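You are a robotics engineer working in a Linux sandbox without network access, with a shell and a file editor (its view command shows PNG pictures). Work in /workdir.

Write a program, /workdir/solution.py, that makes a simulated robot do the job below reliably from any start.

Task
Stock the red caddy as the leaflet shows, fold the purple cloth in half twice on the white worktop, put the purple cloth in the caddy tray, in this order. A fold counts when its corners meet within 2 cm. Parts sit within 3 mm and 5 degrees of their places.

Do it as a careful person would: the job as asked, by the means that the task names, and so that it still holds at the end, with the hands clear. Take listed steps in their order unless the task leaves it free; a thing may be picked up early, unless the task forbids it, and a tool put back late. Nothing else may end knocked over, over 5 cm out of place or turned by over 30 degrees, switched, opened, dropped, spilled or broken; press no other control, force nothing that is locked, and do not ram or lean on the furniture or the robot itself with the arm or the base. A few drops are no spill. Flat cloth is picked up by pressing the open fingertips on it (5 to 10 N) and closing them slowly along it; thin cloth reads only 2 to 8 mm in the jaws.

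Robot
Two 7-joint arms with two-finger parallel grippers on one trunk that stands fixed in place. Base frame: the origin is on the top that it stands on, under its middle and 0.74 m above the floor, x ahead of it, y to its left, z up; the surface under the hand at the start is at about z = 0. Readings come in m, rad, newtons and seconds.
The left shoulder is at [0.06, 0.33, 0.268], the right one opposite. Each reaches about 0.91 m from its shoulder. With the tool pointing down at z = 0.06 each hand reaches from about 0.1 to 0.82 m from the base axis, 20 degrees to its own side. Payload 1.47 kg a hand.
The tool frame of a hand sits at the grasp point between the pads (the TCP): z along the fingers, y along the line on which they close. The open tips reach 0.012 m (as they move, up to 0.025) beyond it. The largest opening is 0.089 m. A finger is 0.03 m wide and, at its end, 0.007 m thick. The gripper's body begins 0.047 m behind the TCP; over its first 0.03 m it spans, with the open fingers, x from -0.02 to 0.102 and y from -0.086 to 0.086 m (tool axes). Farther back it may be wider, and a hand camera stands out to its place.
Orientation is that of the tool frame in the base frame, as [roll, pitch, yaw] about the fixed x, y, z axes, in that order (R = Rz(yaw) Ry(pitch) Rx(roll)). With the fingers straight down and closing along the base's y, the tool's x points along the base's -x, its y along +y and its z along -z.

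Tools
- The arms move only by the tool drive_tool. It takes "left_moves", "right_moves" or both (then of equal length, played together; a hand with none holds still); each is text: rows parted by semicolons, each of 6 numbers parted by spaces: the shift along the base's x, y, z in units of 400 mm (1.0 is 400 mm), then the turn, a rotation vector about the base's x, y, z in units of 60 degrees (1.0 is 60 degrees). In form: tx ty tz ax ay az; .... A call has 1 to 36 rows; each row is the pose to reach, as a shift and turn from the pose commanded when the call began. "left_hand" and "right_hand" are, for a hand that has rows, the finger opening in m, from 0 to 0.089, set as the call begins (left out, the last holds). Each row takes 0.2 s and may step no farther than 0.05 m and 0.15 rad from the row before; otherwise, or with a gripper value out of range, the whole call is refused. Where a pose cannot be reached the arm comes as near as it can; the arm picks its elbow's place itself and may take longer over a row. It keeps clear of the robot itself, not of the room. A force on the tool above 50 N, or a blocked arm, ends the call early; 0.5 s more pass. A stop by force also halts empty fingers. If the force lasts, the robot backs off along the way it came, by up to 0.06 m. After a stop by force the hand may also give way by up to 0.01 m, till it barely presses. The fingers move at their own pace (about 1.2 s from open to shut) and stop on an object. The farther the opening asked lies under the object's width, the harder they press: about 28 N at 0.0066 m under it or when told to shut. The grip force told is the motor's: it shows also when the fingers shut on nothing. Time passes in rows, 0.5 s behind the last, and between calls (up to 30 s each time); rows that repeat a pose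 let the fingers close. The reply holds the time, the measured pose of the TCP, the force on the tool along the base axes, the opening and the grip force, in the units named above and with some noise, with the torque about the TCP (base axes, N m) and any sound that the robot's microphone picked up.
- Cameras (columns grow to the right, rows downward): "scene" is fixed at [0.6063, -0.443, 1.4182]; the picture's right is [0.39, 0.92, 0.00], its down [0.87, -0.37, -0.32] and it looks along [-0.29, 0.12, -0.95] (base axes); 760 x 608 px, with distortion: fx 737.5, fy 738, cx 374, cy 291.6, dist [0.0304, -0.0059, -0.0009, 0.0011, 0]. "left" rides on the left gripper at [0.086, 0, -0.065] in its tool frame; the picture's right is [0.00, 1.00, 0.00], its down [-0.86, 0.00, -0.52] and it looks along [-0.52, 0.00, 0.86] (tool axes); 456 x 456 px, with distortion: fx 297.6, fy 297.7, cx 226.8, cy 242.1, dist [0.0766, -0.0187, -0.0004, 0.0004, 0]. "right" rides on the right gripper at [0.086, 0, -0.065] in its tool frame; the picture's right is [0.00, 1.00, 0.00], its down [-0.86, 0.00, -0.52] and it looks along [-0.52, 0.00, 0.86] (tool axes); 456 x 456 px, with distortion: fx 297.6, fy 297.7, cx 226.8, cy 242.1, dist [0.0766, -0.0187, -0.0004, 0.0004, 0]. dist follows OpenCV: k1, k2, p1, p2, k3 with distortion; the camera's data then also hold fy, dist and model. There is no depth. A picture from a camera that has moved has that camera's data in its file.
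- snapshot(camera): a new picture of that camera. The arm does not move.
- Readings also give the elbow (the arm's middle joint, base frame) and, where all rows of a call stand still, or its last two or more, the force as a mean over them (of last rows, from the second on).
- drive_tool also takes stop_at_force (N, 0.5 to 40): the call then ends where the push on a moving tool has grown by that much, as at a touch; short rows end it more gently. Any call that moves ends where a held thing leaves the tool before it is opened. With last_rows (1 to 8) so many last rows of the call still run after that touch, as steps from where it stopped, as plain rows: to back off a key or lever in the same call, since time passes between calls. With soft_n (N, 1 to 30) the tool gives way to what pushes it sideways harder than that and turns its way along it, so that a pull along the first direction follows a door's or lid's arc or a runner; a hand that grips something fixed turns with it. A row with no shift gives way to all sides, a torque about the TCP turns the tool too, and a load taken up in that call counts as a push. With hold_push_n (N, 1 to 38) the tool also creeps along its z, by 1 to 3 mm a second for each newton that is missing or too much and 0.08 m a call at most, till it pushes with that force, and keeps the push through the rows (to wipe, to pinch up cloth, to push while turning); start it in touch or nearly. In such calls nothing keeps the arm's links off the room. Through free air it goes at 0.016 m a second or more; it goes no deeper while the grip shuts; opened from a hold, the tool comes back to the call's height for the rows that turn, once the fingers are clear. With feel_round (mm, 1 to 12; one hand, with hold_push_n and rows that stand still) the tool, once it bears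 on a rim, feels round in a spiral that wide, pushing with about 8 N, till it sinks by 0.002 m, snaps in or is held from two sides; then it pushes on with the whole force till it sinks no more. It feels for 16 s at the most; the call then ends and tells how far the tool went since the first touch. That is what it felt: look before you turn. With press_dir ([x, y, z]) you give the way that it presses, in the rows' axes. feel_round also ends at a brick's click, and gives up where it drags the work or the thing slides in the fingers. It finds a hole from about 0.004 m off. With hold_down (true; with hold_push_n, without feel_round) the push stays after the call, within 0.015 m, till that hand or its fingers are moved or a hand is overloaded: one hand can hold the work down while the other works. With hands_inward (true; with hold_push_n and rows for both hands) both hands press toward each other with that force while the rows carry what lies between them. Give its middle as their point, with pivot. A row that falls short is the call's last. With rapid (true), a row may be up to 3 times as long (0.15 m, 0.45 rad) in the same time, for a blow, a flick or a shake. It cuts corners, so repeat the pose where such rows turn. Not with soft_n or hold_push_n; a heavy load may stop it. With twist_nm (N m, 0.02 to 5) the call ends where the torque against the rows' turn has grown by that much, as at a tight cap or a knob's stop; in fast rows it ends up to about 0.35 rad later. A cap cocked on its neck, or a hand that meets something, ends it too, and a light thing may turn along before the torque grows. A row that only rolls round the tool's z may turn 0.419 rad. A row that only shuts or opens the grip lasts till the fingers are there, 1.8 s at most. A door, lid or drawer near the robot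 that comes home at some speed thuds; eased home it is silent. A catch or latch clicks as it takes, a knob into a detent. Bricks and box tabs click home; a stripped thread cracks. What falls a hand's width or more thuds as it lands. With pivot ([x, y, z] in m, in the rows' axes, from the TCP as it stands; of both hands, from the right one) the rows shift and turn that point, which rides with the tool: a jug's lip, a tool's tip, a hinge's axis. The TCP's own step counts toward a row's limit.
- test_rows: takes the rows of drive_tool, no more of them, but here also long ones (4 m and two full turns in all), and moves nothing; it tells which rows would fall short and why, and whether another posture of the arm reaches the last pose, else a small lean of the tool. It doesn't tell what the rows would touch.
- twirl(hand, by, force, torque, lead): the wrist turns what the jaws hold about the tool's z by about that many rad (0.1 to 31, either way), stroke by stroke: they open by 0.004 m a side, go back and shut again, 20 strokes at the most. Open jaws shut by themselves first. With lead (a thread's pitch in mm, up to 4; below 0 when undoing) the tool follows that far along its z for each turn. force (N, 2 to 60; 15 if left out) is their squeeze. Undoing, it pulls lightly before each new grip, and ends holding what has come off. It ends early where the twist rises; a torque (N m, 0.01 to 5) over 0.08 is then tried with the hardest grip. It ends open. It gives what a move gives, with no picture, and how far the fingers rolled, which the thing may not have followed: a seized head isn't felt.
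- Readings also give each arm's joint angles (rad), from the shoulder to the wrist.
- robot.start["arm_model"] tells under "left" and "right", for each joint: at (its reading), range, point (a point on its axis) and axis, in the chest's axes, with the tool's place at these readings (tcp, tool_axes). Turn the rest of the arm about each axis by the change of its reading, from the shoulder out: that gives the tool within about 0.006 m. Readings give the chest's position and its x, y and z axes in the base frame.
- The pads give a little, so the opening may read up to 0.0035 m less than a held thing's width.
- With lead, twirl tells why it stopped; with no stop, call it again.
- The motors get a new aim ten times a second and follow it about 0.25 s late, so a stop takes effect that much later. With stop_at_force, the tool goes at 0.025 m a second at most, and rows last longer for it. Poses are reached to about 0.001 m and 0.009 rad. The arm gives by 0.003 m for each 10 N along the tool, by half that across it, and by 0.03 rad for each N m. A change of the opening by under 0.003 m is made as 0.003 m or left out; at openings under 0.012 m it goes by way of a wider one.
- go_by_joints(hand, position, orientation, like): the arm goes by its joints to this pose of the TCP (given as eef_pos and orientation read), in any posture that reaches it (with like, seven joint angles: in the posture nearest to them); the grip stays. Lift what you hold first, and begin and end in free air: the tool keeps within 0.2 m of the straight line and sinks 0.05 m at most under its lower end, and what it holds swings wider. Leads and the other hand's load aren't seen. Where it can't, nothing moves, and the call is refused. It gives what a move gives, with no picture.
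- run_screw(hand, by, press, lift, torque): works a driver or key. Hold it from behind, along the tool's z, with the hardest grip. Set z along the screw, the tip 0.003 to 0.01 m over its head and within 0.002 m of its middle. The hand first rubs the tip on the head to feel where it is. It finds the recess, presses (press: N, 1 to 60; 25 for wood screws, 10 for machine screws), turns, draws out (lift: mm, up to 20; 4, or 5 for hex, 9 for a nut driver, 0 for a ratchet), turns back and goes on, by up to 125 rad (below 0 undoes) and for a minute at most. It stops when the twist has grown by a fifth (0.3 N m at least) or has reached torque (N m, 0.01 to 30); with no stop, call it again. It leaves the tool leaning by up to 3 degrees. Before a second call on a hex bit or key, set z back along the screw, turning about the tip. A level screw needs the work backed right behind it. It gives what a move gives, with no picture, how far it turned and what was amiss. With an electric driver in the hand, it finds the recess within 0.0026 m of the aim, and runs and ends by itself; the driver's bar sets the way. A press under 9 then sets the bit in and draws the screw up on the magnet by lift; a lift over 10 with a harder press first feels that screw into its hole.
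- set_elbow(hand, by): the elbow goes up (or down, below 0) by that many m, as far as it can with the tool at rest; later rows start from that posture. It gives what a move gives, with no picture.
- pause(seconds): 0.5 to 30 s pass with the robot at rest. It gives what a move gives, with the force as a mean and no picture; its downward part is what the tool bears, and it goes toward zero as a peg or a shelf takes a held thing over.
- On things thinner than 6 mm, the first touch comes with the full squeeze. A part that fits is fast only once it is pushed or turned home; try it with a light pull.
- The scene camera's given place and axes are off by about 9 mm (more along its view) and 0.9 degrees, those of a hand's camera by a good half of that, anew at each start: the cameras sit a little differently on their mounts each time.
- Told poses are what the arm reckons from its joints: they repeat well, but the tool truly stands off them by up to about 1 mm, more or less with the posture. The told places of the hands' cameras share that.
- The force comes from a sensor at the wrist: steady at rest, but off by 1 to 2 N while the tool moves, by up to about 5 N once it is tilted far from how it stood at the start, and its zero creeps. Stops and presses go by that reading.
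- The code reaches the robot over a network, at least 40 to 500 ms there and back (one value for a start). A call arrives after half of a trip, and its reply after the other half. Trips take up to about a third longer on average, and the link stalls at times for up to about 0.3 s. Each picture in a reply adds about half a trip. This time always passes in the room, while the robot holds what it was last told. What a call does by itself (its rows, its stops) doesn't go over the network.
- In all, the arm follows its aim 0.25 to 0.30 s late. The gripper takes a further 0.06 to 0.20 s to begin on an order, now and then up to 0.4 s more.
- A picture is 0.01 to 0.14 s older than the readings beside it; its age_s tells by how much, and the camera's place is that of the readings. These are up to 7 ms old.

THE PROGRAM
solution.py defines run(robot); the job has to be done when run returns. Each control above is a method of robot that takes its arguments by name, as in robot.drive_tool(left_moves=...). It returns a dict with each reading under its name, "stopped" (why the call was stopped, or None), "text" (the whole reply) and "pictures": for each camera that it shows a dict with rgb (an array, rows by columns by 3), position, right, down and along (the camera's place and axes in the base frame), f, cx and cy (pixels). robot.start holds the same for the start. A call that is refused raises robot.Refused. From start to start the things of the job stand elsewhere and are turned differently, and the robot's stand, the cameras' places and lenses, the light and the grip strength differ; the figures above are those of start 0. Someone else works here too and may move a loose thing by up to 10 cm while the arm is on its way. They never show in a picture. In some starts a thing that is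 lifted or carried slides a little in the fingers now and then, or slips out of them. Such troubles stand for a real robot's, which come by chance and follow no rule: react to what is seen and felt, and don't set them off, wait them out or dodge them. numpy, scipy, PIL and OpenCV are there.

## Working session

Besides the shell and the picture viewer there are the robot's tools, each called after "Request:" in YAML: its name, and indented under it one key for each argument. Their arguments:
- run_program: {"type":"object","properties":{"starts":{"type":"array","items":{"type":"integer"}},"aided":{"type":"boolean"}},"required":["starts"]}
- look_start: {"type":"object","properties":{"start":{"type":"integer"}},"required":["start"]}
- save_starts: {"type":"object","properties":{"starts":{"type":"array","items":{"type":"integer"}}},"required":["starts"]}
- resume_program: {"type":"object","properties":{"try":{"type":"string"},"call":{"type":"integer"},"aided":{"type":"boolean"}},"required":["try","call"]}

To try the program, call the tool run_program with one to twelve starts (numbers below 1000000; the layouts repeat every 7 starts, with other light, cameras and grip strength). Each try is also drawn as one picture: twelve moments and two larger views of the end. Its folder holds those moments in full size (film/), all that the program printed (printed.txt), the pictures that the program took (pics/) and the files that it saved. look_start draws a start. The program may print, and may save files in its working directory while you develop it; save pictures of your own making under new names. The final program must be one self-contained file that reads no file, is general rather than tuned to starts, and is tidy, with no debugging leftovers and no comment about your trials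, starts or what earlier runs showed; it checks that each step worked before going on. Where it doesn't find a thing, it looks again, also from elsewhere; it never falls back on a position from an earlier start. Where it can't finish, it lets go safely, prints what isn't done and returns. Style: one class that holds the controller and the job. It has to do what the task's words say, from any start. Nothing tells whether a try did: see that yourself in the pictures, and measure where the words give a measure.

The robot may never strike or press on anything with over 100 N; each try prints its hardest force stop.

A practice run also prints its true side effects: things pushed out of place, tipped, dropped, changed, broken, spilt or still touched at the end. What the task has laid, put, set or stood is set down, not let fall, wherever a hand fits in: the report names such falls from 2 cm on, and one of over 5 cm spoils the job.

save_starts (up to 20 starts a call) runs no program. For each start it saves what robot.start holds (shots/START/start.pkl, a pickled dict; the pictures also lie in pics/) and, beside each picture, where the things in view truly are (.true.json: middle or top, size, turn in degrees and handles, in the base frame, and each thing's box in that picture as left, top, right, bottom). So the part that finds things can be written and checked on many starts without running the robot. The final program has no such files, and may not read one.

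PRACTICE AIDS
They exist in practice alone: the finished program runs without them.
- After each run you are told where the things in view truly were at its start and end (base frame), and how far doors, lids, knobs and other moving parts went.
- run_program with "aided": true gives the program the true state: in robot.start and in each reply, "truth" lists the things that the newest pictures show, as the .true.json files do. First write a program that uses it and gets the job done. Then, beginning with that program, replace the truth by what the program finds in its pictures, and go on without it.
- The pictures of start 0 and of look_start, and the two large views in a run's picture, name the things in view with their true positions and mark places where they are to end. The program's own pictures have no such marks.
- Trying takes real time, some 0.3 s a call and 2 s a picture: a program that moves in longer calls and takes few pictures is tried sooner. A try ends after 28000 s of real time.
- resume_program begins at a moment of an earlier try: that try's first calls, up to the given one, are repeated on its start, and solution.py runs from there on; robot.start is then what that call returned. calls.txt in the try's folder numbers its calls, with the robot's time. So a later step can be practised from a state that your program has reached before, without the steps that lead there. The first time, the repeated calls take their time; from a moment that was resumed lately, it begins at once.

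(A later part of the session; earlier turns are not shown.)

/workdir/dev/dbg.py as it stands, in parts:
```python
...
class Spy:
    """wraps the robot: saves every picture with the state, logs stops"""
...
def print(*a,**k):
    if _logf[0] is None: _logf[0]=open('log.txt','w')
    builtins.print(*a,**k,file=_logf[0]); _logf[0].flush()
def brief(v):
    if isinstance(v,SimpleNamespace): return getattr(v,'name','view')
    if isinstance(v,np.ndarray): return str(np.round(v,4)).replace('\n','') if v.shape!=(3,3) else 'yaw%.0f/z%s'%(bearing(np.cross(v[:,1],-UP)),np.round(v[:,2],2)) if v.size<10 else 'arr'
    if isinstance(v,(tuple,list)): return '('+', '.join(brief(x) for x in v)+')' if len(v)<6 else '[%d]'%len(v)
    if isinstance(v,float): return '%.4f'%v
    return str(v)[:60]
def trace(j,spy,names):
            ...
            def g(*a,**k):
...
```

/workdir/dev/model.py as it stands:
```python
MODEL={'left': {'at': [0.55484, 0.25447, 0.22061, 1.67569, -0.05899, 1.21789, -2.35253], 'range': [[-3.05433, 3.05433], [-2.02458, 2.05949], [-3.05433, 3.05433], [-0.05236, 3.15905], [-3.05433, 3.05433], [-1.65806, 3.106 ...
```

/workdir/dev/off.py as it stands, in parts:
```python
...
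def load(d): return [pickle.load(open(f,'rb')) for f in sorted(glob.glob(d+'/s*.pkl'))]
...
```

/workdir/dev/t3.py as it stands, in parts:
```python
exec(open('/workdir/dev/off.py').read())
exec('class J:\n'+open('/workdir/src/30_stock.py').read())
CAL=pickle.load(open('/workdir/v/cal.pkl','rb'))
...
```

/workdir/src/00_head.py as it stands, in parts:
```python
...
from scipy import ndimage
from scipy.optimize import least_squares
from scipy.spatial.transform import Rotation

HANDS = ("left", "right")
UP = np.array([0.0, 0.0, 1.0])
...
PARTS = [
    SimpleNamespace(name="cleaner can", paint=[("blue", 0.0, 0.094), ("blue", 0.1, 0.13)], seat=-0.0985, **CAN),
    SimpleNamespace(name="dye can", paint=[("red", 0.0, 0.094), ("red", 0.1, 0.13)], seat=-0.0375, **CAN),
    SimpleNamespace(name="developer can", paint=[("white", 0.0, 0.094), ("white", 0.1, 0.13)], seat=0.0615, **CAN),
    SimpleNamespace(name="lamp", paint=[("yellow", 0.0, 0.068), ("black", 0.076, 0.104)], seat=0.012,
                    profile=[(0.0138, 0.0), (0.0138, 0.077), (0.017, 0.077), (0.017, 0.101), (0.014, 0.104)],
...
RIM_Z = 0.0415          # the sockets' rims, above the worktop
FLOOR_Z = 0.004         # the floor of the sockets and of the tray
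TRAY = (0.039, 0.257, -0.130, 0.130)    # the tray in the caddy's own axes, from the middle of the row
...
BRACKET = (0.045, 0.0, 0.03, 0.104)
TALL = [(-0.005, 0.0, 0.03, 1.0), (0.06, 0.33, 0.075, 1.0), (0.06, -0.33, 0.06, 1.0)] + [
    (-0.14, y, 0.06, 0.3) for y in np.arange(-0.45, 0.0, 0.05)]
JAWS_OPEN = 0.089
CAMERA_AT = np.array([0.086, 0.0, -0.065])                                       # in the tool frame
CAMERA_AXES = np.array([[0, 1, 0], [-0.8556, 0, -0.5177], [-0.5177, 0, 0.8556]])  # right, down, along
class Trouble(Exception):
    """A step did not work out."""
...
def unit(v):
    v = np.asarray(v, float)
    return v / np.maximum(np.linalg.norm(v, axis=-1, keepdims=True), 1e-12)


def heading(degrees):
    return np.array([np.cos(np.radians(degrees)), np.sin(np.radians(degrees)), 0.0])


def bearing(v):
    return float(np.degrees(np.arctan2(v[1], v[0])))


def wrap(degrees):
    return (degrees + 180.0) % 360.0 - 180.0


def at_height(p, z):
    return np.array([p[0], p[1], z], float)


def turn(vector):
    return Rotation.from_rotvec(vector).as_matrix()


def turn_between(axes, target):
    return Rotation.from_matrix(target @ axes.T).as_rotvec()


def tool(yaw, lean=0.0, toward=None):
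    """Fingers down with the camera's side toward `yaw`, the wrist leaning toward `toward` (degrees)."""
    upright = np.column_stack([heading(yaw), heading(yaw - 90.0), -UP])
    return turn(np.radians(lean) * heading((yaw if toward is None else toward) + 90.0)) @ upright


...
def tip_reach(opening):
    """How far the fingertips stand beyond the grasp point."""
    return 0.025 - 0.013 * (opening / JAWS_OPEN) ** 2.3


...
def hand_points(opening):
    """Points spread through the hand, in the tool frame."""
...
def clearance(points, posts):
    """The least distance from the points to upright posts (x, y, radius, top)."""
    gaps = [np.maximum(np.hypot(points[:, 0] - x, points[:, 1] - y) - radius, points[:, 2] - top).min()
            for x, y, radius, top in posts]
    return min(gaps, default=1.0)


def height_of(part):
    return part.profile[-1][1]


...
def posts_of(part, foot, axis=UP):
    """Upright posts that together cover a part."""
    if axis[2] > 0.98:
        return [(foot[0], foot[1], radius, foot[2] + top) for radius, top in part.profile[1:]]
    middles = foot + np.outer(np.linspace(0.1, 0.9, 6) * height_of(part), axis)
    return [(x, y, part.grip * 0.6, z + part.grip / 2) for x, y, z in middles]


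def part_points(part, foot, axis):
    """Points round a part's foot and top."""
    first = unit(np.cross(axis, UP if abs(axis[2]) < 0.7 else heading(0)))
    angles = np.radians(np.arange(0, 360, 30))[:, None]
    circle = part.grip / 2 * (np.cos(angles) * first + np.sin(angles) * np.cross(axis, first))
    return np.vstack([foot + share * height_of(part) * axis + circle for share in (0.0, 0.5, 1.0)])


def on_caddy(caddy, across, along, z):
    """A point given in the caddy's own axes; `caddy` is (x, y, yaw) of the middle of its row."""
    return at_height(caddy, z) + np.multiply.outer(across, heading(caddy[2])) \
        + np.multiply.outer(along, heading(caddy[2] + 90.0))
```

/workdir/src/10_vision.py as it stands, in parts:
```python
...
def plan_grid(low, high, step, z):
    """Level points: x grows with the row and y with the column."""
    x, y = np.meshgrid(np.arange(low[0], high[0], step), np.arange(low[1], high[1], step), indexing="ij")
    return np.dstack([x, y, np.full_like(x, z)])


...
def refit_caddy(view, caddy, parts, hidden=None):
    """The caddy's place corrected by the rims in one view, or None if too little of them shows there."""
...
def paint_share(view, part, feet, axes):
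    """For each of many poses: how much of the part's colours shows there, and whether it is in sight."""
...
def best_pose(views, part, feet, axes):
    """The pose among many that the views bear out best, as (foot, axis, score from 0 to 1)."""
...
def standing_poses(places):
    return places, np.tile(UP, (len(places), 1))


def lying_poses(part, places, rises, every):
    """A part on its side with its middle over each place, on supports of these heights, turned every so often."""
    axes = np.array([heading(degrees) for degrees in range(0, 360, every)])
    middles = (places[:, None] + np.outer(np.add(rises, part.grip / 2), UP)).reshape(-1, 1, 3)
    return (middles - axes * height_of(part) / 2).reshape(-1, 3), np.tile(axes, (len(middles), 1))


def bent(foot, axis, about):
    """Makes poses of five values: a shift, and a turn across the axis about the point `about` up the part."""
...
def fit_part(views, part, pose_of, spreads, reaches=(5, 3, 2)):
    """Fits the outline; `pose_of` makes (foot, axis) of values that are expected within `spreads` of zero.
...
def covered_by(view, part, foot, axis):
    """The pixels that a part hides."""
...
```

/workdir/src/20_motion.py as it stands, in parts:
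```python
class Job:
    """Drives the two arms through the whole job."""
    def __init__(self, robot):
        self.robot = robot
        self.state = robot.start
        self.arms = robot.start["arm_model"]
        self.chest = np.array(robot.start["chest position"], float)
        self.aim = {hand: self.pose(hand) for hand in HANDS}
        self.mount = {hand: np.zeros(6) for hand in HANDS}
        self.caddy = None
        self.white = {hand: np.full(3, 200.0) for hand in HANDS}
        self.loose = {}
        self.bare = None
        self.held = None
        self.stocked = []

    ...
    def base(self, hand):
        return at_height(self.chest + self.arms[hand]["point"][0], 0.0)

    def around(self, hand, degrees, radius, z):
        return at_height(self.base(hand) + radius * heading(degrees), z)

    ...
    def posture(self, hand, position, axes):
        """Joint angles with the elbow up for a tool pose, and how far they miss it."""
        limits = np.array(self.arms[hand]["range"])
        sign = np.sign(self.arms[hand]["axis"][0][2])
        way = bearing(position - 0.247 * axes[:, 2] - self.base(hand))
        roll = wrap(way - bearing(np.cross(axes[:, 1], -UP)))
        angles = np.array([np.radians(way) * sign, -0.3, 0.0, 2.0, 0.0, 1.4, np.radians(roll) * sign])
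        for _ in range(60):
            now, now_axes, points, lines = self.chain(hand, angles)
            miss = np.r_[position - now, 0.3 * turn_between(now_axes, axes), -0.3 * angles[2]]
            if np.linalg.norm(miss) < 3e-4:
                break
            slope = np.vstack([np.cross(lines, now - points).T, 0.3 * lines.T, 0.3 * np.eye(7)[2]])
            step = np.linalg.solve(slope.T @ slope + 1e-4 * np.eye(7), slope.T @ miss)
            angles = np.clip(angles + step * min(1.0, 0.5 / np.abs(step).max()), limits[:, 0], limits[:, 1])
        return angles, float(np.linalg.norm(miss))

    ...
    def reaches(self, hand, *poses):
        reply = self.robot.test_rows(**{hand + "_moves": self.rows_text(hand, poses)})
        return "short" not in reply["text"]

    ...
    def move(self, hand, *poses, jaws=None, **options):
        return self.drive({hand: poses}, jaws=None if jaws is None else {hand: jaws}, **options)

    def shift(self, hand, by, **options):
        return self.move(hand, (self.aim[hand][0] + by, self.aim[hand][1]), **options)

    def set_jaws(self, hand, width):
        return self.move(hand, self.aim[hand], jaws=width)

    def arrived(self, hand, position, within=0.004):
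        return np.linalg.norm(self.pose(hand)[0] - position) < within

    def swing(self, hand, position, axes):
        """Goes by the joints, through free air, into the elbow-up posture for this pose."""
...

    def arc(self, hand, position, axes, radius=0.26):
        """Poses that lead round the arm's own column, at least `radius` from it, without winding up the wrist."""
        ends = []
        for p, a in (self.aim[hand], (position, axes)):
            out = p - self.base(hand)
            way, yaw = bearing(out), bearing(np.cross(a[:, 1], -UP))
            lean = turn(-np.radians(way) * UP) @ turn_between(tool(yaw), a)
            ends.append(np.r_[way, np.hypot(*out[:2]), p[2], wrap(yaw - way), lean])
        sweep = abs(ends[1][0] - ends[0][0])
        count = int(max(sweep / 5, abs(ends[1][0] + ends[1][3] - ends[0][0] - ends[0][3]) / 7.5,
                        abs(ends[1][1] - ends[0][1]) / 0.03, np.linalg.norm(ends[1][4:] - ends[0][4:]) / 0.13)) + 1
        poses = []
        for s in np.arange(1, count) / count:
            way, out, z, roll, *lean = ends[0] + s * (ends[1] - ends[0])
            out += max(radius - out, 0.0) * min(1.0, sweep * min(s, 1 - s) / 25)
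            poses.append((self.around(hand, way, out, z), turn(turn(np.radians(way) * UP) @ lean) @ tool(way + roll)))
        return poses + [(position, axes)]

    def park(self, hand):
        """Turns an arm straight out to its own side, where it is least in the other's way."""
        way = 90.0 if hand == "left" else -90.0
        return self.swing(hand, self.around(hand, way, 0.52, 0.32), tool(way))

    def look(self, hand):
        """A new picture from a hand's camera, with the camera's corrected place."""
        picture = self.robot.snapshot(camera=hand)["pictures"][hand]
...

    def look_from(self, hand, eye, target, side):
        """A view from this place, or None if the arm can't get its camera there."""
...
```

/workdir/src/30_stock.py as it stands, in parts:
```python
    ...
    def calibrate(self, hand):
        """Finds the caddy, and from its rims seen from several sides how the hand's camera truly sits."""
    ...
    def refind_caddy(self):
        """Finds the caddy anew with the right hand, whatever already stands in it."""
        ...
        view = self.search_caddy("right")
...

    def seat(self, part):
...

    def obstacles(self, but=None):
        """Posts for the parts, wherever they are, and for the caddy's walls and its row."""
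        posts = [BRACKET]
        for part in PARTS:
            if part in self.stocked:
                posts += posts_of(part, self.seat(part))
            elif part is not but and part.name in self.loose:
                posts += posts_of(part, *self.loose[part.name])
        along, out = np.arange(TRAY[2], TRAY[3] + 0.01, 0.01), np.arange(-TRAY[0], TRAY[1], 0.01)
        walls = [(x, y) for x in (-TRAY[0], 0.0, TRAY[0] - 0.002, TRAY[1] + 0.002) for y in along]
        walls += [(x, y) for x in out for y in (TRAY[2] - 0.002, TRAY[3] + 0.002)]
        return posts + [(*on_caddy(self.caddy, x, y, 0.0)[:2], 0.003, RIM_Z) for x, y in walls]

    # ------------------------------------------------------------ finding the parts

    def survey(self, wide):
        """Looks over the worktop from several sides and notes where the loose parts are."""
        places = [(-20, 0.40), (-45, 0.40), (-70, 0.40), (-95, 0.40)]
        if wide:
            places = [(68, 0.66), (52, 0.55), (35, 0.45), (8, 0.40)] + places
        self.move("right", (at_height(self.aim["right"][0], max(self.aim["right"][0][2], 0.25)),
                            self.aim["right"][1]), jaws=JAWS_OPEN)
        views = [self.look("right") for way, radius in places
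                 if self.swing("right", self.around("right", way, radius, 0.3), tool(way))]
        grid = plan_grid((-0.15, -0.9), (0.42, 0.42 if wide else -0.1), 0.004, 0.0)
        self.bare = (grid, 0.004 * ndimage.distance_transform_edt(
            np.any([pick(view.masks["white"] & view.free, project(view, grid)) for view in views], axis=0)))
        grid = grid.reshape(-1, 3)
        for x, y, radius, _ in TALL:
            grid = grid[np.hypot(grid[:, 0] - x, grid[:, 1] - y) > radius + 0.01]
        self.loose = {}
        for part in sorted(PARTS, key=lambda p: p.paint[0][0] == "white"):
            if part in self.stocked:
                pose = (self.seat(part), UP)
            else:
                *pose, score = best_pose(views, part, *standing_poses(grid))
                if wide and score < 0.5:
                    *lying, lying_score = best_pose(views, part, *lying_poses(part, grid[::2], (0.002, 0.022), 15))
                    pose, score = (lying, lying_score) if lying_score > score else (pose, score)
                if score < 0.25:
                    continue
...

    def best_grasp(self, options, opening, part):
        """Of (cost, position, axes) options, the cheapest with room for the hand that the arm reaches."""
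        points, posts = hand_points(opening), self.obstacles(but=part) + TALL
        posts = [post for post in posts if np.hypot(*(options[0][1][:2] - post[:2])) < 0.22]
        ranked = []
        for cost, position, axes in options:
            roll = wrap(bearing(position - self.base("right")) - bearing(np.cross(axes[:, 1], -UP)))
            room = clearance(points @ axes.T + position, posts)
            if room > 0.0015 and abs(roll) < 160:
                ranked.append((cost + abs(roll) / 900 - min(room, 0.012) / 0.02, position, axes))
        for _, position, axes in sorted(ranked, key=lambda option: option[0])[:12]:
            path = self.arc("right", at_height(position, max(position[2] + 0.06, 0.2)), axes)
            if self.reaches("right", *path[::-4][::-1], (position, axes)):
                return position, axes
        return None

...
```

```bash
cd /workdir && ls runs | tr '\n' ' '; for d in runs/010_* runs/011_*; do f=$d/log.txt; [ -f $f ] || f=$d/printed.txt; python3 - $f <<'E'
import sys,re
L=open(sys.argv[1]).read().split('\n'); out=[]; g=None
for l in L:
    m=re.match(r'\s+(gripped|lifted|above|stopped) t ([\d.]+) in hand \[(.*?)\] tilt (\S+) w (\S+)',l)
    if m:
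        v=[float(x) for x in m[3].split()]
        if m[1]=='gripped': g=v; out.append('| w%.1f'%(float(m[5])*1000))
        else: out.append('%s%+.1f'%(m[1][0],v[2]-g[2]))
gr=re.findall(r'grip (\S+) (\S+)','\n'.join(L))
print(sys.argv[1][5:16],gr[0][1] if gr else '',' '.join(out))
E
done
```

```text
002_start1 003_start5 004_start5 005_start3 006_start3 007_start3 008_start0 009_start0 010_start20 010_start21 010_start22 010_start23 011_start24 011_start25 011_start26 011_start27 011_start28 011_start29 011_start30 011_start31 011_start32 011_start33 011_start34 011_start35 012_start20 012_start21 012_start23 013_start20 013_start21 013_start22 013_start23 013_start24 013_start25 013_start26 010_start20 20.3 | w51.2 l+0.2 a-0.2 | w51.2 l+5.3 a+5.5 | w51.6 l-0.5 s+155.1 | w33.2 l-0.5 a+1.7 | w23.6 l+0.4 a-0.6
010_start21 20.7 | w51.6 l+0.4 a+0.0 | w51.3 l+0.3 a-0.4 | w52.1 l-0.7 a+0.0 | w33.2 l+0.2 a+0.2 | w24.0 l+0.0 a-0.1
010_start22 27.3 | w50.4 l+0.6 a+0.2 | w52.1 l-0.1 a+5.6 | w51.1 l-0.5 a-0.4 | w33.6 l+0.2 a+5.5 | w23.5 l-0.8 a-0.6
010_start23 27.7 | w51.4 l-0.9 a+0.0 | w51.1 l-0.7 a+4.9 | w52.2 l-0.2 a-0.3 | w33.7 l+0.1 a+0.2 | w24.1 l-0.7 a+0.2
011_start24 20.7 | w51.2 l-0.5 a-0.5 | w51.2 l+0.3 a+0.7 | w51.5 l+0.0 a+1.6 | w33.5 l+114.8 | w24.0 l+0.6 a+0.1
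011_start25 21.5 | w51.3 l-0.0 a+0.2 | w51.3 l+0.2 a-0.9 | w51.3 l-0.3 a+6.1 | w33.4 l-1.3 a+0.3 | w23.9 l-0.2 a+0.3
011_start26 20.4 | w51.7 l+0.4 a-0.2 | w52.1 l-0.7 a-0.7 | w51.1 l-0.7 a-0.7 | w33.3 l-0.3 a+1.6 | w23.9 l+0.1 a-0.3
011_start27 27.3 | w51.3 l+0.2 a+0.1 | w51.3 l-0.6 a+0.1 | w51.6 l-0.1 a-0.6 | w33.3 l+0.0 a-0.0 | w23.7 l+0.2 a+0.1
011_start28 25.7 | w51.4 l-0.3 a+0.2 | w51.1 l+0.5 a-0.4 | w52.2 l-0.2 a-0.5 | w33.3 l-0.2 a-0.6 | w24.1 l-0.4 a+0.0
011_start29 19.7 | w50.3 l-0.6 a-0.4 | w52.0 l-0.6 a-0.8 | w51.3 l+0.3 a+0.2 | w33.7 l-0.1 a+0.6 | w23.5 l+0.3 a-0.1
011_start30 27.5 | w51.4 l+1.3 a+1.1 | w51.1 l-0.2 a+3.0 | w52.2 l-0.5 a+0.6 | w33.7 l-0.4 a+2.9 | w24.1 l-0.3 a-0.5
011_start31 27.8 | w51.1 l-0.2 a+2.7 | w51.1 l-0.7 a+7.1 | w51.6 l+0.9 a+0.4 | w33.6 l-0.0 a-0.2 | w24.0 l-0.4 a+0.4
011_start32 27.2 | w51.2 l-0.0 a+0.0 | w51.2 l+0.5 a+0.5 | w51.2 l+0.3 a-0.3 | w33.5 l+0.3 a-0.5 | w23.9 l-0.3 a-0.7
011_start33 27.4 | w51.6 l+0.3 a+0.8 | w52.0 l+0.4 a+2.0 | w51.2 l+3.6 a+4.2 | w33.2 l-0.3 a-0.0 | w24.0 l+0.3 a+0.4
011_start34 27.4 | w51.1 l+0.2 a-0.9 | w51.1 l+0.0 a-0.5 | w51.7 l+0.4 a-0.2 | w33.1 l-0.3 a+0.1 | w23.6 l-0.0 a+0.1
011_start35 27.2 | w51.7 l+0.0 a+0.6 | w51.1 l-0.3 a+0.2 | w52.0 l+0.4 a+0.9 | w33.1 l-0.3 a-0.8 | w23.9 l+0.3 a-0.3
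```

```bash
cd /workdir && grep -h "^real" runs/013*/log.txt; python3 - <<'E'
exec(open('dev/model.py').read())
import numpy as np
print(np.round(MODEL['right']['range'],2).tolist()); print(np.round(MODEL['right']['point'],3).tolist())
E
cat dev/off.py; grep -v "^    {" runs/013_start20/log.txt | tail -n +30 | cut -c1-170 | head -14
```

```text
[[-3.05, 3.05], [-2.02, 2.06], [-3.05, 3.05], [-0.05, 3.16], [-3.05, 3.05], [-1.66, 3.11], [-3.05, 3.05]]
[[0.06, -0.33, 0.0], [0.06, -0.33, 0.0], [0.057, -0.254, 0.283], [0.058, -0.305, 0.297], [0.066, -0.654, 0.262], [0.066, -0.654, 0.262], [0.068, -0.73, 0.165]]
import glob,pickle,time,sys
exec(open('/workdir/src/00_head.py').read()); exec(open('/workdir/src/10_vision.py').read())
np.set_printoptions(precision=2, suppress=True, linewidth=170)
NAMES=['cleaner can','dye can','developer can','pocket lamp','marking crayon']
def load(d): return [pickle.load(open(f,'rb')) for f in sorted(glob.glob(d+'/s*.pkl'))]
def V(p,mount=np.zeros(6),white=(200,200,200)): return view_of(p,mount,p['state'][p['hand']+'_width'],white)
def TR(p): return {t['name']:t for t in p['truth']}
def pose(p): h=p['hand']; return np.array(p['state'][h+'_eef_pos']),Rotation.from_euler('xyz',p['state'][h+'_orientation']).as_matrix()
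def save(f,rgb): cv2.imwrite(f,np.ascontiguousarray(np.clip(rgb,0,255).astype(np.uint8)[...,::-1]))
def sheet(ims,cols,f='/workdir/v/a.png'):
    h=max(i.shape[0] for i in ims); w=max(i.shape[1] for i in ims); o=np.zeros((h*((len(ims)-1)//cols+1),w*cols,3))
    for k,i in enumerate(ims): o[k//cols*h:k//cols*h+i.shape[0],k%cols*w:k%cols*w+i.shape[1]]=i
    save(f,o)
[166 s32] is_seated dye can -> False
[186 s40] survey  -> None
[218 s43] measure_lying dye can -> ([ 0.3196 -0.5595  0.025 ], [ 0.3969  0.9178 -0.008 ])
[252 s43] take dye can -> ([ 0.0747 -0.      0.0794], [-0.7071  0.     -0.7071])
[252 s43] pick_lying dye can -> ([ 0.0747 -0.      0.0794], [-0.7071  0.     -0.7071])
  [253.5] set_down drive_tool right [ 0.362  -0.4796  0.129 ] w 0.01 F [-0.4, -0.3, 0.0] q [-0.95 -0.05  0.87  2.47 -0.65  1.17  2.22]  stopped in row 5 (right hand): the
[254] set_down TROUBLE stopped in row 5 (right hand): the held thing left the tool; the commanded pose is now the
[254] stock_part TROUBLE stopped in row 5 (right hand): the held thing left the tool; the commanded pose is now the
Trying again: stopped in row 5 (right hand): the held thing left the tool; the commanded pose is now the measured one
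[257 s43] free_hand dye can -> None
[266 s46] is_seated dye can -> False
[285 s54] survey  -> None
[316 s57] measure_lying dye can -> ([ 0.3215 -0.5574  0.0251], [ 0.4021  0.9156 -0.0077])
[350 s57] take dye can -> ([0.0747 0.     0.0794], [-0.7071 -0.     -0.7071])
```

```bash
cd /workdir && python3 - <<'E'
s=open('src/00_head.py').read()
s=s.replace("from scipy.optimize import least_squares\n","from scipy.optimize import least_squares\nfrom scipy.sparse import coo_matrix, csgraph\n")
s=s.replace("(0.06, 0.33, 0.075, 1.0), (0.06, -0.33, 0.06, 1.0)]","(0.06, 0.33, 0.055, 1.0), (0.06, -0.33, 0.055, 1.0)]")
s=s.replace("JAWS_OPEN = 0.089\n","WORKTOP = ((-0.15, -0.885), (0.407, 0.405))     # the part of the robot's worktop that the hands get at\nJAWS_OPEN = 0.089\n")
s=s.replace('''def height_of(part):''','''def nearness(distance, within):
    """1 at no distance, falling smoothly to 0 at `within`."""
    return np.clip(1 - distance / within, 0.0, None) ** 2


def cheapest_way(grid, cost, start, goal):
    """A smooth line over a grid of places, from start to goal, along which the cost sums up least."""
    places, index = grid.reshape(-1, 3), np.arange(cost.size).reshape(cost.shape)
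    pairs = [(index[1:], index[:-1]), (index[:, 1:], index[:, :-1]),
             (index[1:, 1:], index[:-1, :-1]), (index[1:, :-1], index[:-1, 1:])]
    one, other = (np.concatenate([pair[k].ravel() for pair in pairs]) for k in (0, 1))
    weights = np.linalg.norm(places[one] - places[other], axis=1) * (cost.flat[one] + cost.flat[other])
    first, last = (np.linalg.norm((places - end)[:, :2], axis=1).argmin() for end in (start, goal))
    toward = csgraph.dijkstra(coo_matrix((weights, (one, other)), (cost.size, cost.size)), False, last, True)[1]
    cells = [first]
    while cells[-1] != last:
        cells.append(toward[cells[-1]])
    return np.vstack([start, ndimage.gaussian_filter1d(places[cells], 2, axis=0, mode="nearest")[2:-2], goal])


def height_of(part):''')
s=s.replace('''def at_height(p, z):''','''def yaw_of(axes):
    """The way that the tool's camera side faces, whatever its lean."""
    return bearing(np.cross(axes[:, 1], -UP))


def at_height(p, z):''')
open('src/00_head.py','w').write(s)

s=open('src/20_motion.py').read()
a=s.index("    def arc(self"); b=s.index("    def park(self")
s=s[:a]+'''    def along(self, hand, line, axes, step):
        """Even poses along a line, seen from above, that come to `axes` without winding up the wrist."""
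        start, start_axes = self.aim[hand]
        rolls = [wrap(yaw_of(a) - bearing(p - self.base(hand))) for p, a in ((start, start_axes), (line[-1], axes))]
        leans = [turn_between(tool(0), turn(-np.radians(yaw_of(a)) * UP) @ a) for a in (start_axes, axes)]
        covered = np.r_[0.0, np.cumsum(np.linalg.norm(np.diff(line[:, :2], axis=0), axis=1) + 1e-6)]
        count = int(max(covered[-1] / step, abs(rolls[1] - rolls[0]) / 7, np.linalg.norm(leans[1] - leans[0]) / 0.12))
        poses = []
        for s in np.arange(1, count + 1) / (count + 1):
            position = np.array([np.interp(s * covered[-1], covered, line[:, 0]),
                                 np.interp(s * covered[-1], covered, line[:, 1]), np.interp(s, (0, 1), line[[0, -1], 2])])
            yaw = bearing(position - self.base(hand)) + np.interp(s, (0, 1), rolls)
            poses.append((position, turn(np.radians(yaw) * UP) @ turn(leans[0] + s * (leans[1] - leans[0])) @ tool(0)))
        return poses + [(line[-1], axes)]

'''+s[b:]
s=s.replace("roll = wrap(way - bearing(np.cross(axes[:, 1], -UP)))","roll = wrap(way - yaw_of(axes))")
s=s.replace("        self.bare = None\n","")
open('src/20_motion.py','w').write(s)

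s=open('src/30_stock.py').read()
head=s[:s.index("    def obstacles(")]
open('src/30_stock.py','w').write(head+'''    def obstacles(self, but=None):
        """Posts for the parts, wherever they are, and for the caddy's walls and its row."""
        posts = [BRACKET]
        for part in PARTS:
            if part in self.stocked:
                posts += posts_of(part, self.seat(part))
            elif part is not but and part.name in self.loose:
                posts += posts_of(part, *self.loose[part.name])
        along, out = np.arange(TRAY[2], TRAY[3] + 0.004, 0.007), np.arange(-TRAY[0], TRAY[1], 0.007)
        walls = [(x, y) for x in (-TRAY[0], 0.0, TRAY[0] - 0.002, TRAY[1] + 0.002) for y in along]
        walls += [(x, y) for x in out for y in (TRAY[2] - 0.002, TRAY[3] + 0.002)]
        return posts + [(*on_caddy(self.caddy, x, y, 0.0)[:2], 0.003, RIM_Z) for x, y in walls]

    # ------------------------------------------------------------ finding the parts

    def survey(self, wide):
        """Looks over the worktop from several sides and notes where the loose parts are."""
        places = [(-20, 0.40), (-45, 0.40), (-70, 0.40), (-95, 0.40)]
        if wide:
            places = [(68, 0.66), (52, 0.55), (35, 0.45), (8, 0.40)] + places
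        self.shift("right", UP * max(0.25 - self.aim["right"][0][2], 0.0), jaws=JAWS_OPEN)
        views = [self.look("right") for way, radius in places
                 if self.swing("right", self.around("right", way, radius, 0.3), tool(way))]
        grid = plan_grid(WORKTOP[0], WORKTOP[1] if wide else (WORKTOP[1][0], -0.1), 0.004, 0.0).reshape(-1, 3)
        for x, y, radius, _ in TALL:
            grid = grid[np.hypot(grid[:, 0] - x, grid[:, 1] - y) > radius + 0.01]
        in_row = grid[np.abs((grid - on_caddy(self.caddy, 0, 0, 0)) @ tool(self.caddy[2]) / (TRAY[0], TRAY[3], 1)).max(1) < 1]
        self.loose = {}
        for part in sorted(PARTS, key=lambda p: p.paint[0][0] == "white"):
            if part in self.stocked:
                pose = (self.seat(part), UP)
            else:
                *pose, score = best_pose(views, part, *standing_poses(np.vstack([grid, in_row + UP * RIM_Z])))
                if wide and score < 0.5:
                    *lying, lying_score = best_pose(views, part, *lying_poses(part, grid[::2], (0.002, 0.022), 15))
                    pose, score = (lying, lying_score) if lying_score > score else (pose, score)
                if score < 0.25:
                    continue
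                self.loose[part.name] = tuple(pose)
            for view in views:
                view.free &= ~(covered_by(view, part, *pose) & ~view.masks["white"])

    def refresh(self, view, wanted):
        """Checks the standing parts against a new view; returns whether the wanted one was seen."""
        seen = False
        for part in PARTS:
            foot, axis = self.loose.get(part.name, (None, None))
            if foot is None or axis[2] < 0.98 or not paint_share(view, part, foot[None], axis[None])[1][0]:
                continue
            for spread in (0.012, 0.125):
                places = plan_grid(foot[:2] - spread, foot[:2] + spread, 0.002, foot[2]).reshape(-1, 3)
                found, _, score = best_pose([view], part, *standing_poses(places))
                if score > 0.45:
                    found = fit_part([view], part, lambda v: (found + np.r_[v, 0.0], UP), np.full(2, 0.01))[0]
                    self.loose[part.name] = (found, UP)
                    seen |= part is wanted
                    break
        return seen

    def measure_lying(self, part):
        """Looks at a fallen part from close by and from several sides; returns its foot and axis."""
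        foot, axis = self.loose[part.name]
        middle = foot + axis * height_of(part) / 2
        out = middle - self.base("right")
        ahead = np.interp(np.hypot(*out[:2]), (0.12, 0.3), (0.22, 0.12))
        views = [self.look_from("right", middle + ahead * heading(side) + UP * 0.27, middle, side)
                 for side in bearing(out) + np.array([-50, -20, 30])]
        views = [view for view in views if view is not None]
        if len(views) < 2:
            raise Trouble(f"the hand can't get a look at the fallen {part.name}")
        places = plan_grid(middle[:2] - 0.04, middle[:2] + 0.04, 0.003, 0.0).reshape(-1, 3)
        foot, axis, score = best_pose(views, part, *lying_poses(part, places, np.arange(0, 0.045, 0.005), 8))
        if score < 0.2:
            raise Trouble(f"the fallen {part.name} is not where it was")
        fits = [fit_part(views, part, bent(end, way, height_of(part) / 2), np.array([0.005, 0.005, 0.005, 0.1, 0.1]))
                for end, way in ((foot, axis), (foot + axis * height_of(part), -axis))]
        self.loose[part.name] = max(fits, key=lambda fit: best_pose(views, part, fit[0][None], fit[1][None])[2])[:2]
        return self.loose[part.name]

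    def measure_held(self, part, view):
        """Corrects the held part's foot and axis in the tool frame by a view."""
        if self.opening("right") < part.grip * 0.55:
            raise Trouble(f"the {part.name} slipped out of the hand")
        position, axes = self.pose("right")
        foot, axis = self.held
        pads = float((UP * 0.008 - foot) @ axis)
        slide, tilt, aside = (g.reshape(-1, 1) for g in np.meshgrid(
            np.arange(-0.004, 0.02, 0.0007), np.radians(np.arange(-5, 5.1, 0.5)), (-0.0008, 0.0, 0.0008)))
        sideways = np.cross((0, 1, 0), axis)
        tilted = unit(axis + tilt * sideways)
        feet = foot + pads * axis - (pads + slide) * tilted + aside * sideways
        foot, axis, _ = best_pose([view], part, position + feet @ axes.T, tilted @ axes.T)
        foot, axis, share = fit_part([view], part, bent(foot, axis, pads),
                                     np.array([0.0005, 0.0005, 0.001, 0.01, 0.01]), reaches=(3, 2))
        if share > 0.4:
            self.held = (foot - position) @ axes, axis @ axes

    # ------------------------------------------------------------ handling the parts

    def route(self, goal):
        """A line for the right hand that keeps off its column, the worktop's edges and the parts that stand about."""
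        start = self.aim["right"][0]
        if np.hypot(*(goal - start)[:2]) < 0.1:
            return np.array([start, goal])
        grid = plan_grid(*WORKTOP, 0.01, 0.0)
        cost = 1 + 3000 * nearness(np.linalg.norm(grid - self.base("right"), axis=2), 0.25)
        cost += 40 * nearness(np.minimum(grid[..., :2] - WORKTOP[0], WORKTOP[1] - grid[..., :2]).min(2), 0.18)
        for x, y, _, _ in TALL:
            cost += 300 * nearness(np.linalg.norm(grid - (x, y, 0), axis=2), 0.16)
        for foot in [foot for foot, _ in self.loose.values()] + [self.seat(part) for part in self.stocked]:
            cost += 60 * nearness(np.linalg.norm((grid - foot)[..., :2], axis=2), 0.12)
        cost += 30 * nearness(np.linalg.norm(grid - on_caddy(self.caddy, 0.0, TRAY[2], 0.0), axis=2), 0.14)
        return cheapest_way(grid, cost, start, goal)

    def glide(self, position, axes, part=None, jaws=None):
        """Takes the right hand to a pose: up, across no higher than needed, and down; slowly if it holds a part."""
        points = hand_points(jaws or self.opening("right"))[::3]
        if part is not None:
            points = np.vstack([points, part_points(part, *self.held)])
        step = 0.035 if part is None else 0.016
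        poses = [self.aim["right"]] + self.along("right", self.route(position), axes, step)
        posts = np.array(self.obstacles())
        heights = []
        for at, turned in poses:
            spread = points @ turned.T
            over = np.hypot(*((at + spread)[:, None, :2] - posts[:, :2]).T) < posts[:, 2:3] + 0.024
            heights.append(max(0.075 - spread[:, 2].min(), np.max(over * (posts[:, 3:] + 0.022 - spread[:, 2]))))
        heights = np.maximum(ndimage.maximum_filter1d(heights, 3), [at[2] for at, _ in poses])
        heights = np.max(heights - 0.02 * np.abs(np.subtract.outer(*[np.arange(len(poses))] * 2)), axis=1)
        path = [(at_height(at, z), turned) for (at, turned), z in zip(poses, heights)]
        if self.move("right", *path, (position, axes), step=step + 0.011, jaws=jaws, rest=1):
            raise Trouble(self.state["stopped"])
        if not self.arrived("right", position):
            raise Trouble("the right hand could not get to its place")

    def best_grasp(self, options, opening, part):
        """Of (cost, position, axes) options, the cheapest that the arm reaches, with room for the fingers to close."""
        points = np.vstack([hand_points(opening), hand_points(part.grip)])
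        posts = [post for post in self.obstacles(but=part) + TALL if np.hypot(*(options[0][1][:2] - post[:2])) < 0.22]
        ranked = []
        for cost, position, axes in options:
            roll = wrap(bearing(position - self.base("right")) - yaw_of(axes))
            room = clearance(points @ axes.T + position, posts)
            if room > 0.0015 and abs(roll) < 168:
                ranked.append((cost + abs(roll) / 900 - min(room, 0.012) / 0.02, position, axes))
        line = self.route(at_height(options[0][1], max(options[0][1][2] + 0.06, 0.2)))
        for _, position, axes in sorted(ranked, key=lambda option: option[0])[:16]:
            if self.reaches("right", *self.along("right", line, axes, 0.035)[::-4][::-1], (position, axes)):
                return position, axes
        return None

    def take(self, part, position, axes):
        """Lowers the open hand round a part and closes on it."""
        if self.move("right", (position, axes), step=0.01, stop_at_force=4, rest=1):
            raise Trouble(f"the hand met something on its way down to the {part.name}")
        self.set_jaws("right", 0.0)
        if not part.grip * 0.75 < self.opening("right") < part.grip + 0.002:
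            raise Trouble(f"the {part.name} was not between the fingers")
        foot, axis = self.loose.pop(part.name)
        self.held = (foot - position) @ axes * (1, 0, 1), unit(axis @ axes * (1, 0, 1))

    def pick_standing(self, part):
        """Takes a standing part by its top."""
        opening = min(part.grip + 0.024, JAWS_OPEN)
        for _ in range(4):
            foot = self.loose[part.name][0]
            pads = foot + UP * (height_of(part) - part.depth - 0.008)
            out = foot - self.base("right")
            least = np.interp(np.hypot(*out[:2]), (0.11, 0.14, 0.2, 0.21), (20, 14, 7, 0))
            options = []
            for lean in (least, least + 8, least + 16):
                for roll in range(-150, 151, 15) if lean == 0 else range(-30, 31, 15):
                    axes = tool(bearing(out) + roll, lean)
                    options.append((lean / 30 + abs(roll) / 600, pads - 0.008 * axes[:, 2], axes))
            grasp = self.best_grasp(options, opening, part)
            if grasp is None:
                raise Trouble(f"there is no room to take the {part.name}")
            position, axes = grasp
            above = at_height(position, foot[2] + height_of(part) + 0.045)
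            self.glide(above + unit(out) * least / 700, axes, jaws=opening)
            if not self.refresh(self.look("right"), part):
                raise Trouble(f"the {part.name} is not where it was")
            moved = self.loose[part.name][0] - foot
            if np.linalg.norm(moved) < 0.008:
                self.move("right", (above + moved - UP * 0.01, axes))
                return self.take(part, position + moved, axes)
        raise Trouble(f"the {part.name} does not stay put")

    def carried_to(self, foot, axes, axis=UP):
        """The tool pose, turned as little as may be from `axes`, that has the held part at `foot` along `axis`."""
        way = np.cross(axes @ self.held[1], axis)
        axes = turn(unit(way) * np.arctan2(np.linalg.norm(way), axes @ self.held[1] @ axis)) @ axes
        return foot - axes @ self.held[0], axes

    def let_go(self, part, gap, away):
        self.held = None
        self.set_jaws("right", min(part.grip + gap, JAWS_OPEN))
        self.shift("right", away, step=0.025)

    def set_in_tray(self, part):
        """Sets the held part down in the middle of the tray by touch: upright if the grasp allows, else on its side."""
        foot = on_caddy(self.caddy, 0.135, -0.02, FLOOR_Z)
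        way = bearing(foot - self.base("right"))
        axes, axis = tool(way - 15, 30 * self.held[0][0] / height_of(part)), UP
        if self.held[1][2] > -0.65:
            camera_at_top = self.held[1][0] > 0
            axes, axis = tool(way - 145 * camera_at_top), heading(way + (-145 if camera_at_top else 180))
            foot = foot + UP * part.grip / 2 - axis * height_of(part) / 2
        position, axes = self.carried_to(foot, axes, axis)
        self.glide(position + UP * 0.04, axes, part)
        self.measure_held(part, self.look("right"))
        position, axes = self.carried_to(foot, axes, axis)
        self.move("right", (position + UP * 0.014, axes), step=0.01)
        self.move("right", (position - UP * 0.012, axes), step=0.004, stop_at_force=2)
        self.let_go(part, 0.03, -0.05 * axes[:, 2] + UP * 0.03)
        self.loose[part.name] = (foot, axis)

    def pick_lying(self, part, ways):
        """Takes a fallen part in one of these ways (height up the part, yaw from its axis, lean, roll), if one fits."""
        foot, axis = self.loose[part.name]
        level = turn(np.cross(heading(bearing(axis)), axis))
        for opening in (part.grip + 0.018, part.grip + 0.008):
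            options = []
            for height, yaw, lean, roll in ways:
                axes = turn(axis * np.radians(roll)) @ level @ tool(bearing(axis) + yaw, lean)
                lowest = (hand_points(part.grip) @ axes.T)[:, 2].min()
                depth = min(part.grip / 2 - 0.003, 0.012 + abs(lean) / 4000 + abs(roll) / 2000)
                options.append(((abs(roll) + abs(lean)) / 30 + abs(height / height_of(part) - 0.5),
                                foot + axis * height - axes[:, 2] * (depth + lowest) / -axes[2, 2], axes))
            grasp = self.best_grasp(options, opening, part)
            if grasp is not None:
                self.glide(grasp[0] + UP * (part.grip + 0.015), grasp[1], jaws=opening)
                self.take(part, *grasp)
                return True
        return False

    def roll_free(self, part):
        """Rolls a fallen part away from what it lies against, with the shut fingers on its back."""
        foot, axis = self.loose[part.name]
        posts, side = self.obstacles(but=part) + TALL, heading(bearing(axis) + 90)
        side = max(side, -side, key=lambda s: clearance(part_points(part, foot + 0.03 * s, axis), posts))
        top = foot + axis * height_of(part) * 0.45 + UP * (part.grip / 2 + tip_reach(0.0))
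        options = [(abs(ahead), top + ahead * side, tool(bearing(side) + yaw))
                   for yaw in (0, 180) for ahead in (-0.005, 0.0, 0.005, 0.008)]
        grasp = self.best_grasp(options, 0.0, SimpleNamespace(**{**vars(part), "grip": 0.0}))
        if grasp is None:
            raise Trouble(f"there is no room to get at the fallen {part.name}")
        self.glide(grasp[0] + UP * 0.02, grasp[1], jaws=0.0)
        self.shift("right", -UP * 0.028, step=0.002, stop_at_force=2)
        stroke = 2 * (0.013 - (grasp[0] - top) @ side)
        self.shift("right", side * stroke, step=0.002, rest=4)
        self.shift("right", UP * 0.02, step=0.004)
        self.loose[part.name] = (foot + side * stroke / 2, axis)

    def stand_up(self, part):
        """Stands a fallen part up in the tray; where it lies awkwardly, it is first laid there the right way round."""
        length = height_of(part)
        for _ in range(5):
            foot, axis = self.measure_lying(part)
            hard = max(foot[2], foot[2] + axis[2] * length) < FLOOR_Z + part.grip / 2 + 0.003
            if hard and self.pick_lying(part, [(length - 0.025, 180, -45, 0)]):
                return self.set_in_tray(part)
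            if self.pick_lying(part, [(length * share, yaw, lean, roll) for share in (0.5, 0.35, 0.65) for yaw in (0, 180)
                                      for lean, roll in ((0, 0), (20, 0), (-20, 0), (0, 12), (0, -12), (0, 24), (0, -24))]):
                self.set_in_tray(part)
            else:
                self.roll_free(part)
            self.shift("right", UP * max(0.22 - self.aim["right"][0][2], 0.0), jaws=JAWS_OPEN)
        raise Trouble(f"the fallen {part.name} could not be stood up")

    def socket_pose(self, part):
        """The tool pose that seats the held part, or holds it a few millimetres short where the hand needs that."""
        options = []
        for yaw in range(-180, 180, 6):
            position, axes = self.carried_to(self.seat(part), tool(yaw))
            options += [(short / 0.015, position + UP * short, axes) for short in (0.0, 0.005, 0.01)]
        return self.best_grasp(options, part.grip + 0.008, part)

    def insert(self, part, position, axes):
        """Measures part and socket from beside the socket, then lowers the part into it."""
        short = round((position + axes @ self.held[0])[2] - FLOOR_Z, 4)
        for attempt in range(4):
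            beside = self.carried_to(on_caddy(self.caddy, 0.065, part.seat, RIM_Z + 0.025), axes)
            if np.linalg.norm(beside[0] - self.aim["right"][0]) < 0.08:
                self.move("right", beside, step=0.016, rest=1)
            else:
                self.glide(*beside, part)
            view = self.look("right")
            self.measure_held(part, view)
            position, axes = self.pose("right")
            hidden = covered_by(view, part, position + axes @ self.held[0], axes @ self.held[1])
            for other in self.stocked:
                hidden |= covered_by(view, other, self.seat(other) + UP * (RIM_Z - FLOOR_Z), UP)
            place = refit_caddy(view, self.caddy, PARTS, hidden)
            if place is None:
                self.refind_caddy()
                continue
            self.caddy = place
            drift = self.aim["right"][0] - position, turn_between(axes, self.aim["right"][1])
            position, axes = self.carried_to(self.seat(part), axes)
            position, axes = position + drift[0], turn(drift[1]) @ axes
            over = position + UP * (RIM_Z - FLOOR_Z + 0.012)
            if self.move("right", (over + UP * 0.008, axes), (over, axes), step=0.016, rest=1) \\
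                    or not self.arrived("right", over):
                raise Trouble(f"the {part.name} did not get over its socket")
            self.move("right", (position + UP * (short or -0.003), axes), step=0.005, stop_at_force=3, rest=1)
            if self.opening("right") < part.grip * 0.55:
                raise Trouble(f"the {part.name} slipped out of the hand")
            if attempt and (self.pose("right")[0] - position)[2] > 0.02:
                self.move("right", self.aim["right"], hold_push_n=8, feel_round=3, press_dir=[0, 0, -1], rest=2)
                self.move("right", (at_height(self.aim["right"][0], position[2] + short), axes),
                          step=0.005, stop_at_force=3)
            if (self.pose("right")[0] - position)[2] < 0.016:
                return self.let_go(part, 0.012, UP * max(0.2 - position[2], 0.06))
            self.shift("right", UP * 0.02)
        raise Trouble(f"the {part.name} does not go into its socket")

    def is_seated(self, part):
        """Whether the part shows in its socket, seen from over the tray."""
        for along in (0.0, -0.05, -0.1):
            self.glide(on_caddy(self.caddy, 0.08, min(part.seat, 0.06) + along, 0.23), tool(self.caddy[2]), jaws=JAWS_OPEN)
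            view = self.look("right")
            places = self.seat(part) + plan_grid((-0.004, -0.004), (0.005, 0.005), 0.001, 0.0).reshape(-1, 3)
            foot, _, score = best_pose([view], part, *standing_poses(places))
            foot, axis, _ = fit_part([view], part, bent(foot, UP, 0.0), np.array([0.002, 0.002, 0.002, 0.03, 0.03]))
            if score > 0.3 and axis[2] > 0.996 and np.linalg.norm(foot - self.seat(part)) < 0.006:
                return True
        return False

    def stock_part(self, part):
        if part.name not in self.loose:
            raise Trouble(f"the {part.name} was not found")
        foot, axis = self.loose[part.name]
        if np.linalg.norm(foot - self.seat(part)) < 0.015 and self.is_seated(part):
            return
        if axis[2] < 0.98:
            self.stand_up(part)
        self.pick_standing(part)
        target = self.socket_pose(part)
        if target is None:
            self.set_in_tray(part)
            self.pick_standing(part)
            target = self.socket_pose(part)
        if target is None:
            raise Trouble(f"the hand has no room at the {part.name}'s socket")
        self.insert(part, *target)
        if not self.is_seated(part):
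            raise Trouble(f"the {part.name} does not show in its socket")

    def free_hand(self, part):
        """After a mishap: sets down what the right hand still holds, and opens it."""
        self.shift("right", np.zeros(3), rest=4)
        if self.held is not None and self.opening("right") > part.grip * 0.55:
            try:
                return self.set_in_tray(part)
            except Trouble:
                self.shift("right", -UP * 0.2 * (self.opening("right") > part.grip * 0.55), step=0.005, stop_at_force=2)
        self.let_go(part, 0.016, UP * 0.06)

    def stock(self):
        self.survey(wide=False)
        for part in PARTS:
            for _ in range(8):
                try:
                    self.stock_part(part)
                    break
                except Trouble as trouble:
                    print(f"Trying again: {trouble}")
                    self.free_hand(part)
                    self.survey(wide=True)
            else:
                raise Trouble(f"the {part.name} could not be stocked")
            self.loose.pop(part.name, None)
            self.stocked.append(part)

''')
s=open('src/30_stock.py').read()
s=s.replace('''    def best_grasp(self, options, opening, part):
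        """Of (cost, position, axes) options, the cheapest that the arm reaches, with room for the fingers to close."""
        points = np.vstack([hand_points(opening), hand_points(part.grip)])''','''    def best_grasp(self, options, opening, part):
        """Of (cost, position, axes) options, the cheapest that the arm reaches, with room for the fingers to close."""
        points = np.vstack([hand_points(opening), hand_points(min(opening, part.grip))])''')
s=s.replace('''self.best_grasp(options, 0.0, SimpleNamespace(**{**vars(part), "grip": 0.0}))''','self.best_grasp(options, 0.0, part)')
open('src/30_stock.py','w').write(s)
E
cat > dev/e9.py <<'E'
def run(robot):
    spy=Spy(robot); j=Job(spy); spy.limit=500
    trace(j,spy,['survey','take','measure_held','insert','is_seated','set_in_tray','refind_caddy','free_hand','measure_lying','pick_lying','roll_free'])
    mh=j.measure_held
    def mh2(p,v): mh(p,v); print('     held',brief(j.held))
    j.measure_held=mh2
    try:
        j.park('right'); j.calibrate('left'); j.park('left'); j.calibrate('right'); print(j.mount,j.caddy,j.white)
        j.stock()
    except (Trouble,TimeoutError) as e: print('GAVE UP',e); return
    j.swing('right',np.array([0.33,-0.27,0.30]),tool(10)); j.look('right')
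    print('real',time.time()-spy.t0)
E
cat > dev/lg.sh <<'E'
#!/bin/bash
# short log of a run folder
for d in "$@"; do echo "== $d"; grep -v -e "^{" -e "^    {" -e "insert .* None" -e "is_seated.*True" -e "take .* None" -e "measure_held.*None" -e "  held" -e "^Trying" -e "stock_part" $d/log.txt | sed -e 's/stopped in row \([0-9]*\) (right hand)://' -e 's/; the comm.*//' -e 's/F \[.*q \[[^]]*\]//' | cut -c1-${W:-150} | head -${N:-16}; done
E
chmod +x dev/lg.sh
./mk.sh src/00_head.py src/10_vision.py src/20_motion.py src/30_stock.py dev/model.py dev/dbg.py dev/e9.py && python3 - <<'E'
from solution import *
import pickle
st=pickle.load(open('shots/0/start.pkl','rb'))
class R: start=st
j=Job(R()); j.caddy=np.array([0.107,0.095,0.]); j.reaches=lambda *a:True
j.loose={'developer can':(np.array([0.033,-0.518,0]),UP),'lamp':(np.array([0.115,-0.518,0]),UP),'crayon':(np.array([0.355,-0.521,0]),UP)}
j.aim['right']=(np.array([0.075,-0.676,0.11]),tool(-80))
t=time.time(); L=j.route(np.array([0.172,0.057,0.17])); builtins.print(np.round(L[::6,:2],2).tolist(),time.time()-t)
for k,part in enumerate(PARTS):
    j.stocked=PARTS[:k]
    for lean in (0,8,14,20):
        R_=tool(0,lean); pads=UP*(height_of(part)-part.depth-0.008); p=pads-0.008*R_[:,2]
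        j.held=(-p@R_,UP@R_); t=time.time()
        g=j.socket_pose(part); builtins.print(part.name,lean,None if g is None else (round(yaw_of(g[1])),round((g[0]+g[1]@j.held[0])[2]-FLOOR_Z,4)),round(time.time()-t,2))
E
```

```text
[[0.08, -0.68], [0.14, -0.64], [0.2, -0.59], [0.23, -0.53], [0.26, -0.47], [0.29, -0.41], [0.31, -0.35], [0.31, -0.29], [0.29, -0.23], [0.26, -0.17], [0.23, -0.11], [0.23, -0.05], [0.23, 0.0], [0.19, 0.05]] 0.011737823486328125
cleaner can 0 (18, np.float64(0.0)) 1.92
cleaner can 8 (12, np.float64(0.0)) 2.08
cleaner can 14 (12, np.float64(0.0)) 2.04
cleaner can 20 (6, np.float64(0.0)) 1.94
dye can 0 (84, np.float64(0.0)) 2.24
dye can 8 (84, np.float64(0.0)) 2.44
dye can 14 (84, np.float64(0.0)) 2.55
dye can 20 (84, np.float64(0.0)) 2.54
developer can 0 (84, np.float64(0.0)) 2.43
developer can 8 (78, np.float64(0.0)) 2.58
developer can 14 (72, np.float64(0.0)) 2.63
developer can 20 (72, np.float64(0.0)) 2.56
lamp 0 (84, np.float64(0.0)) 2.55
lamp 8 (84, np.float64(0.0)) 2.59
lamp 14 (90, np.float64(0.005)) 2.62
lamp 20 None 2.72
crayon 0 (72, np.float64(0.01)) 2.17
crayon 8 None 2.26
crayon 14 None 2.33
crayon 20 None 2.32
```

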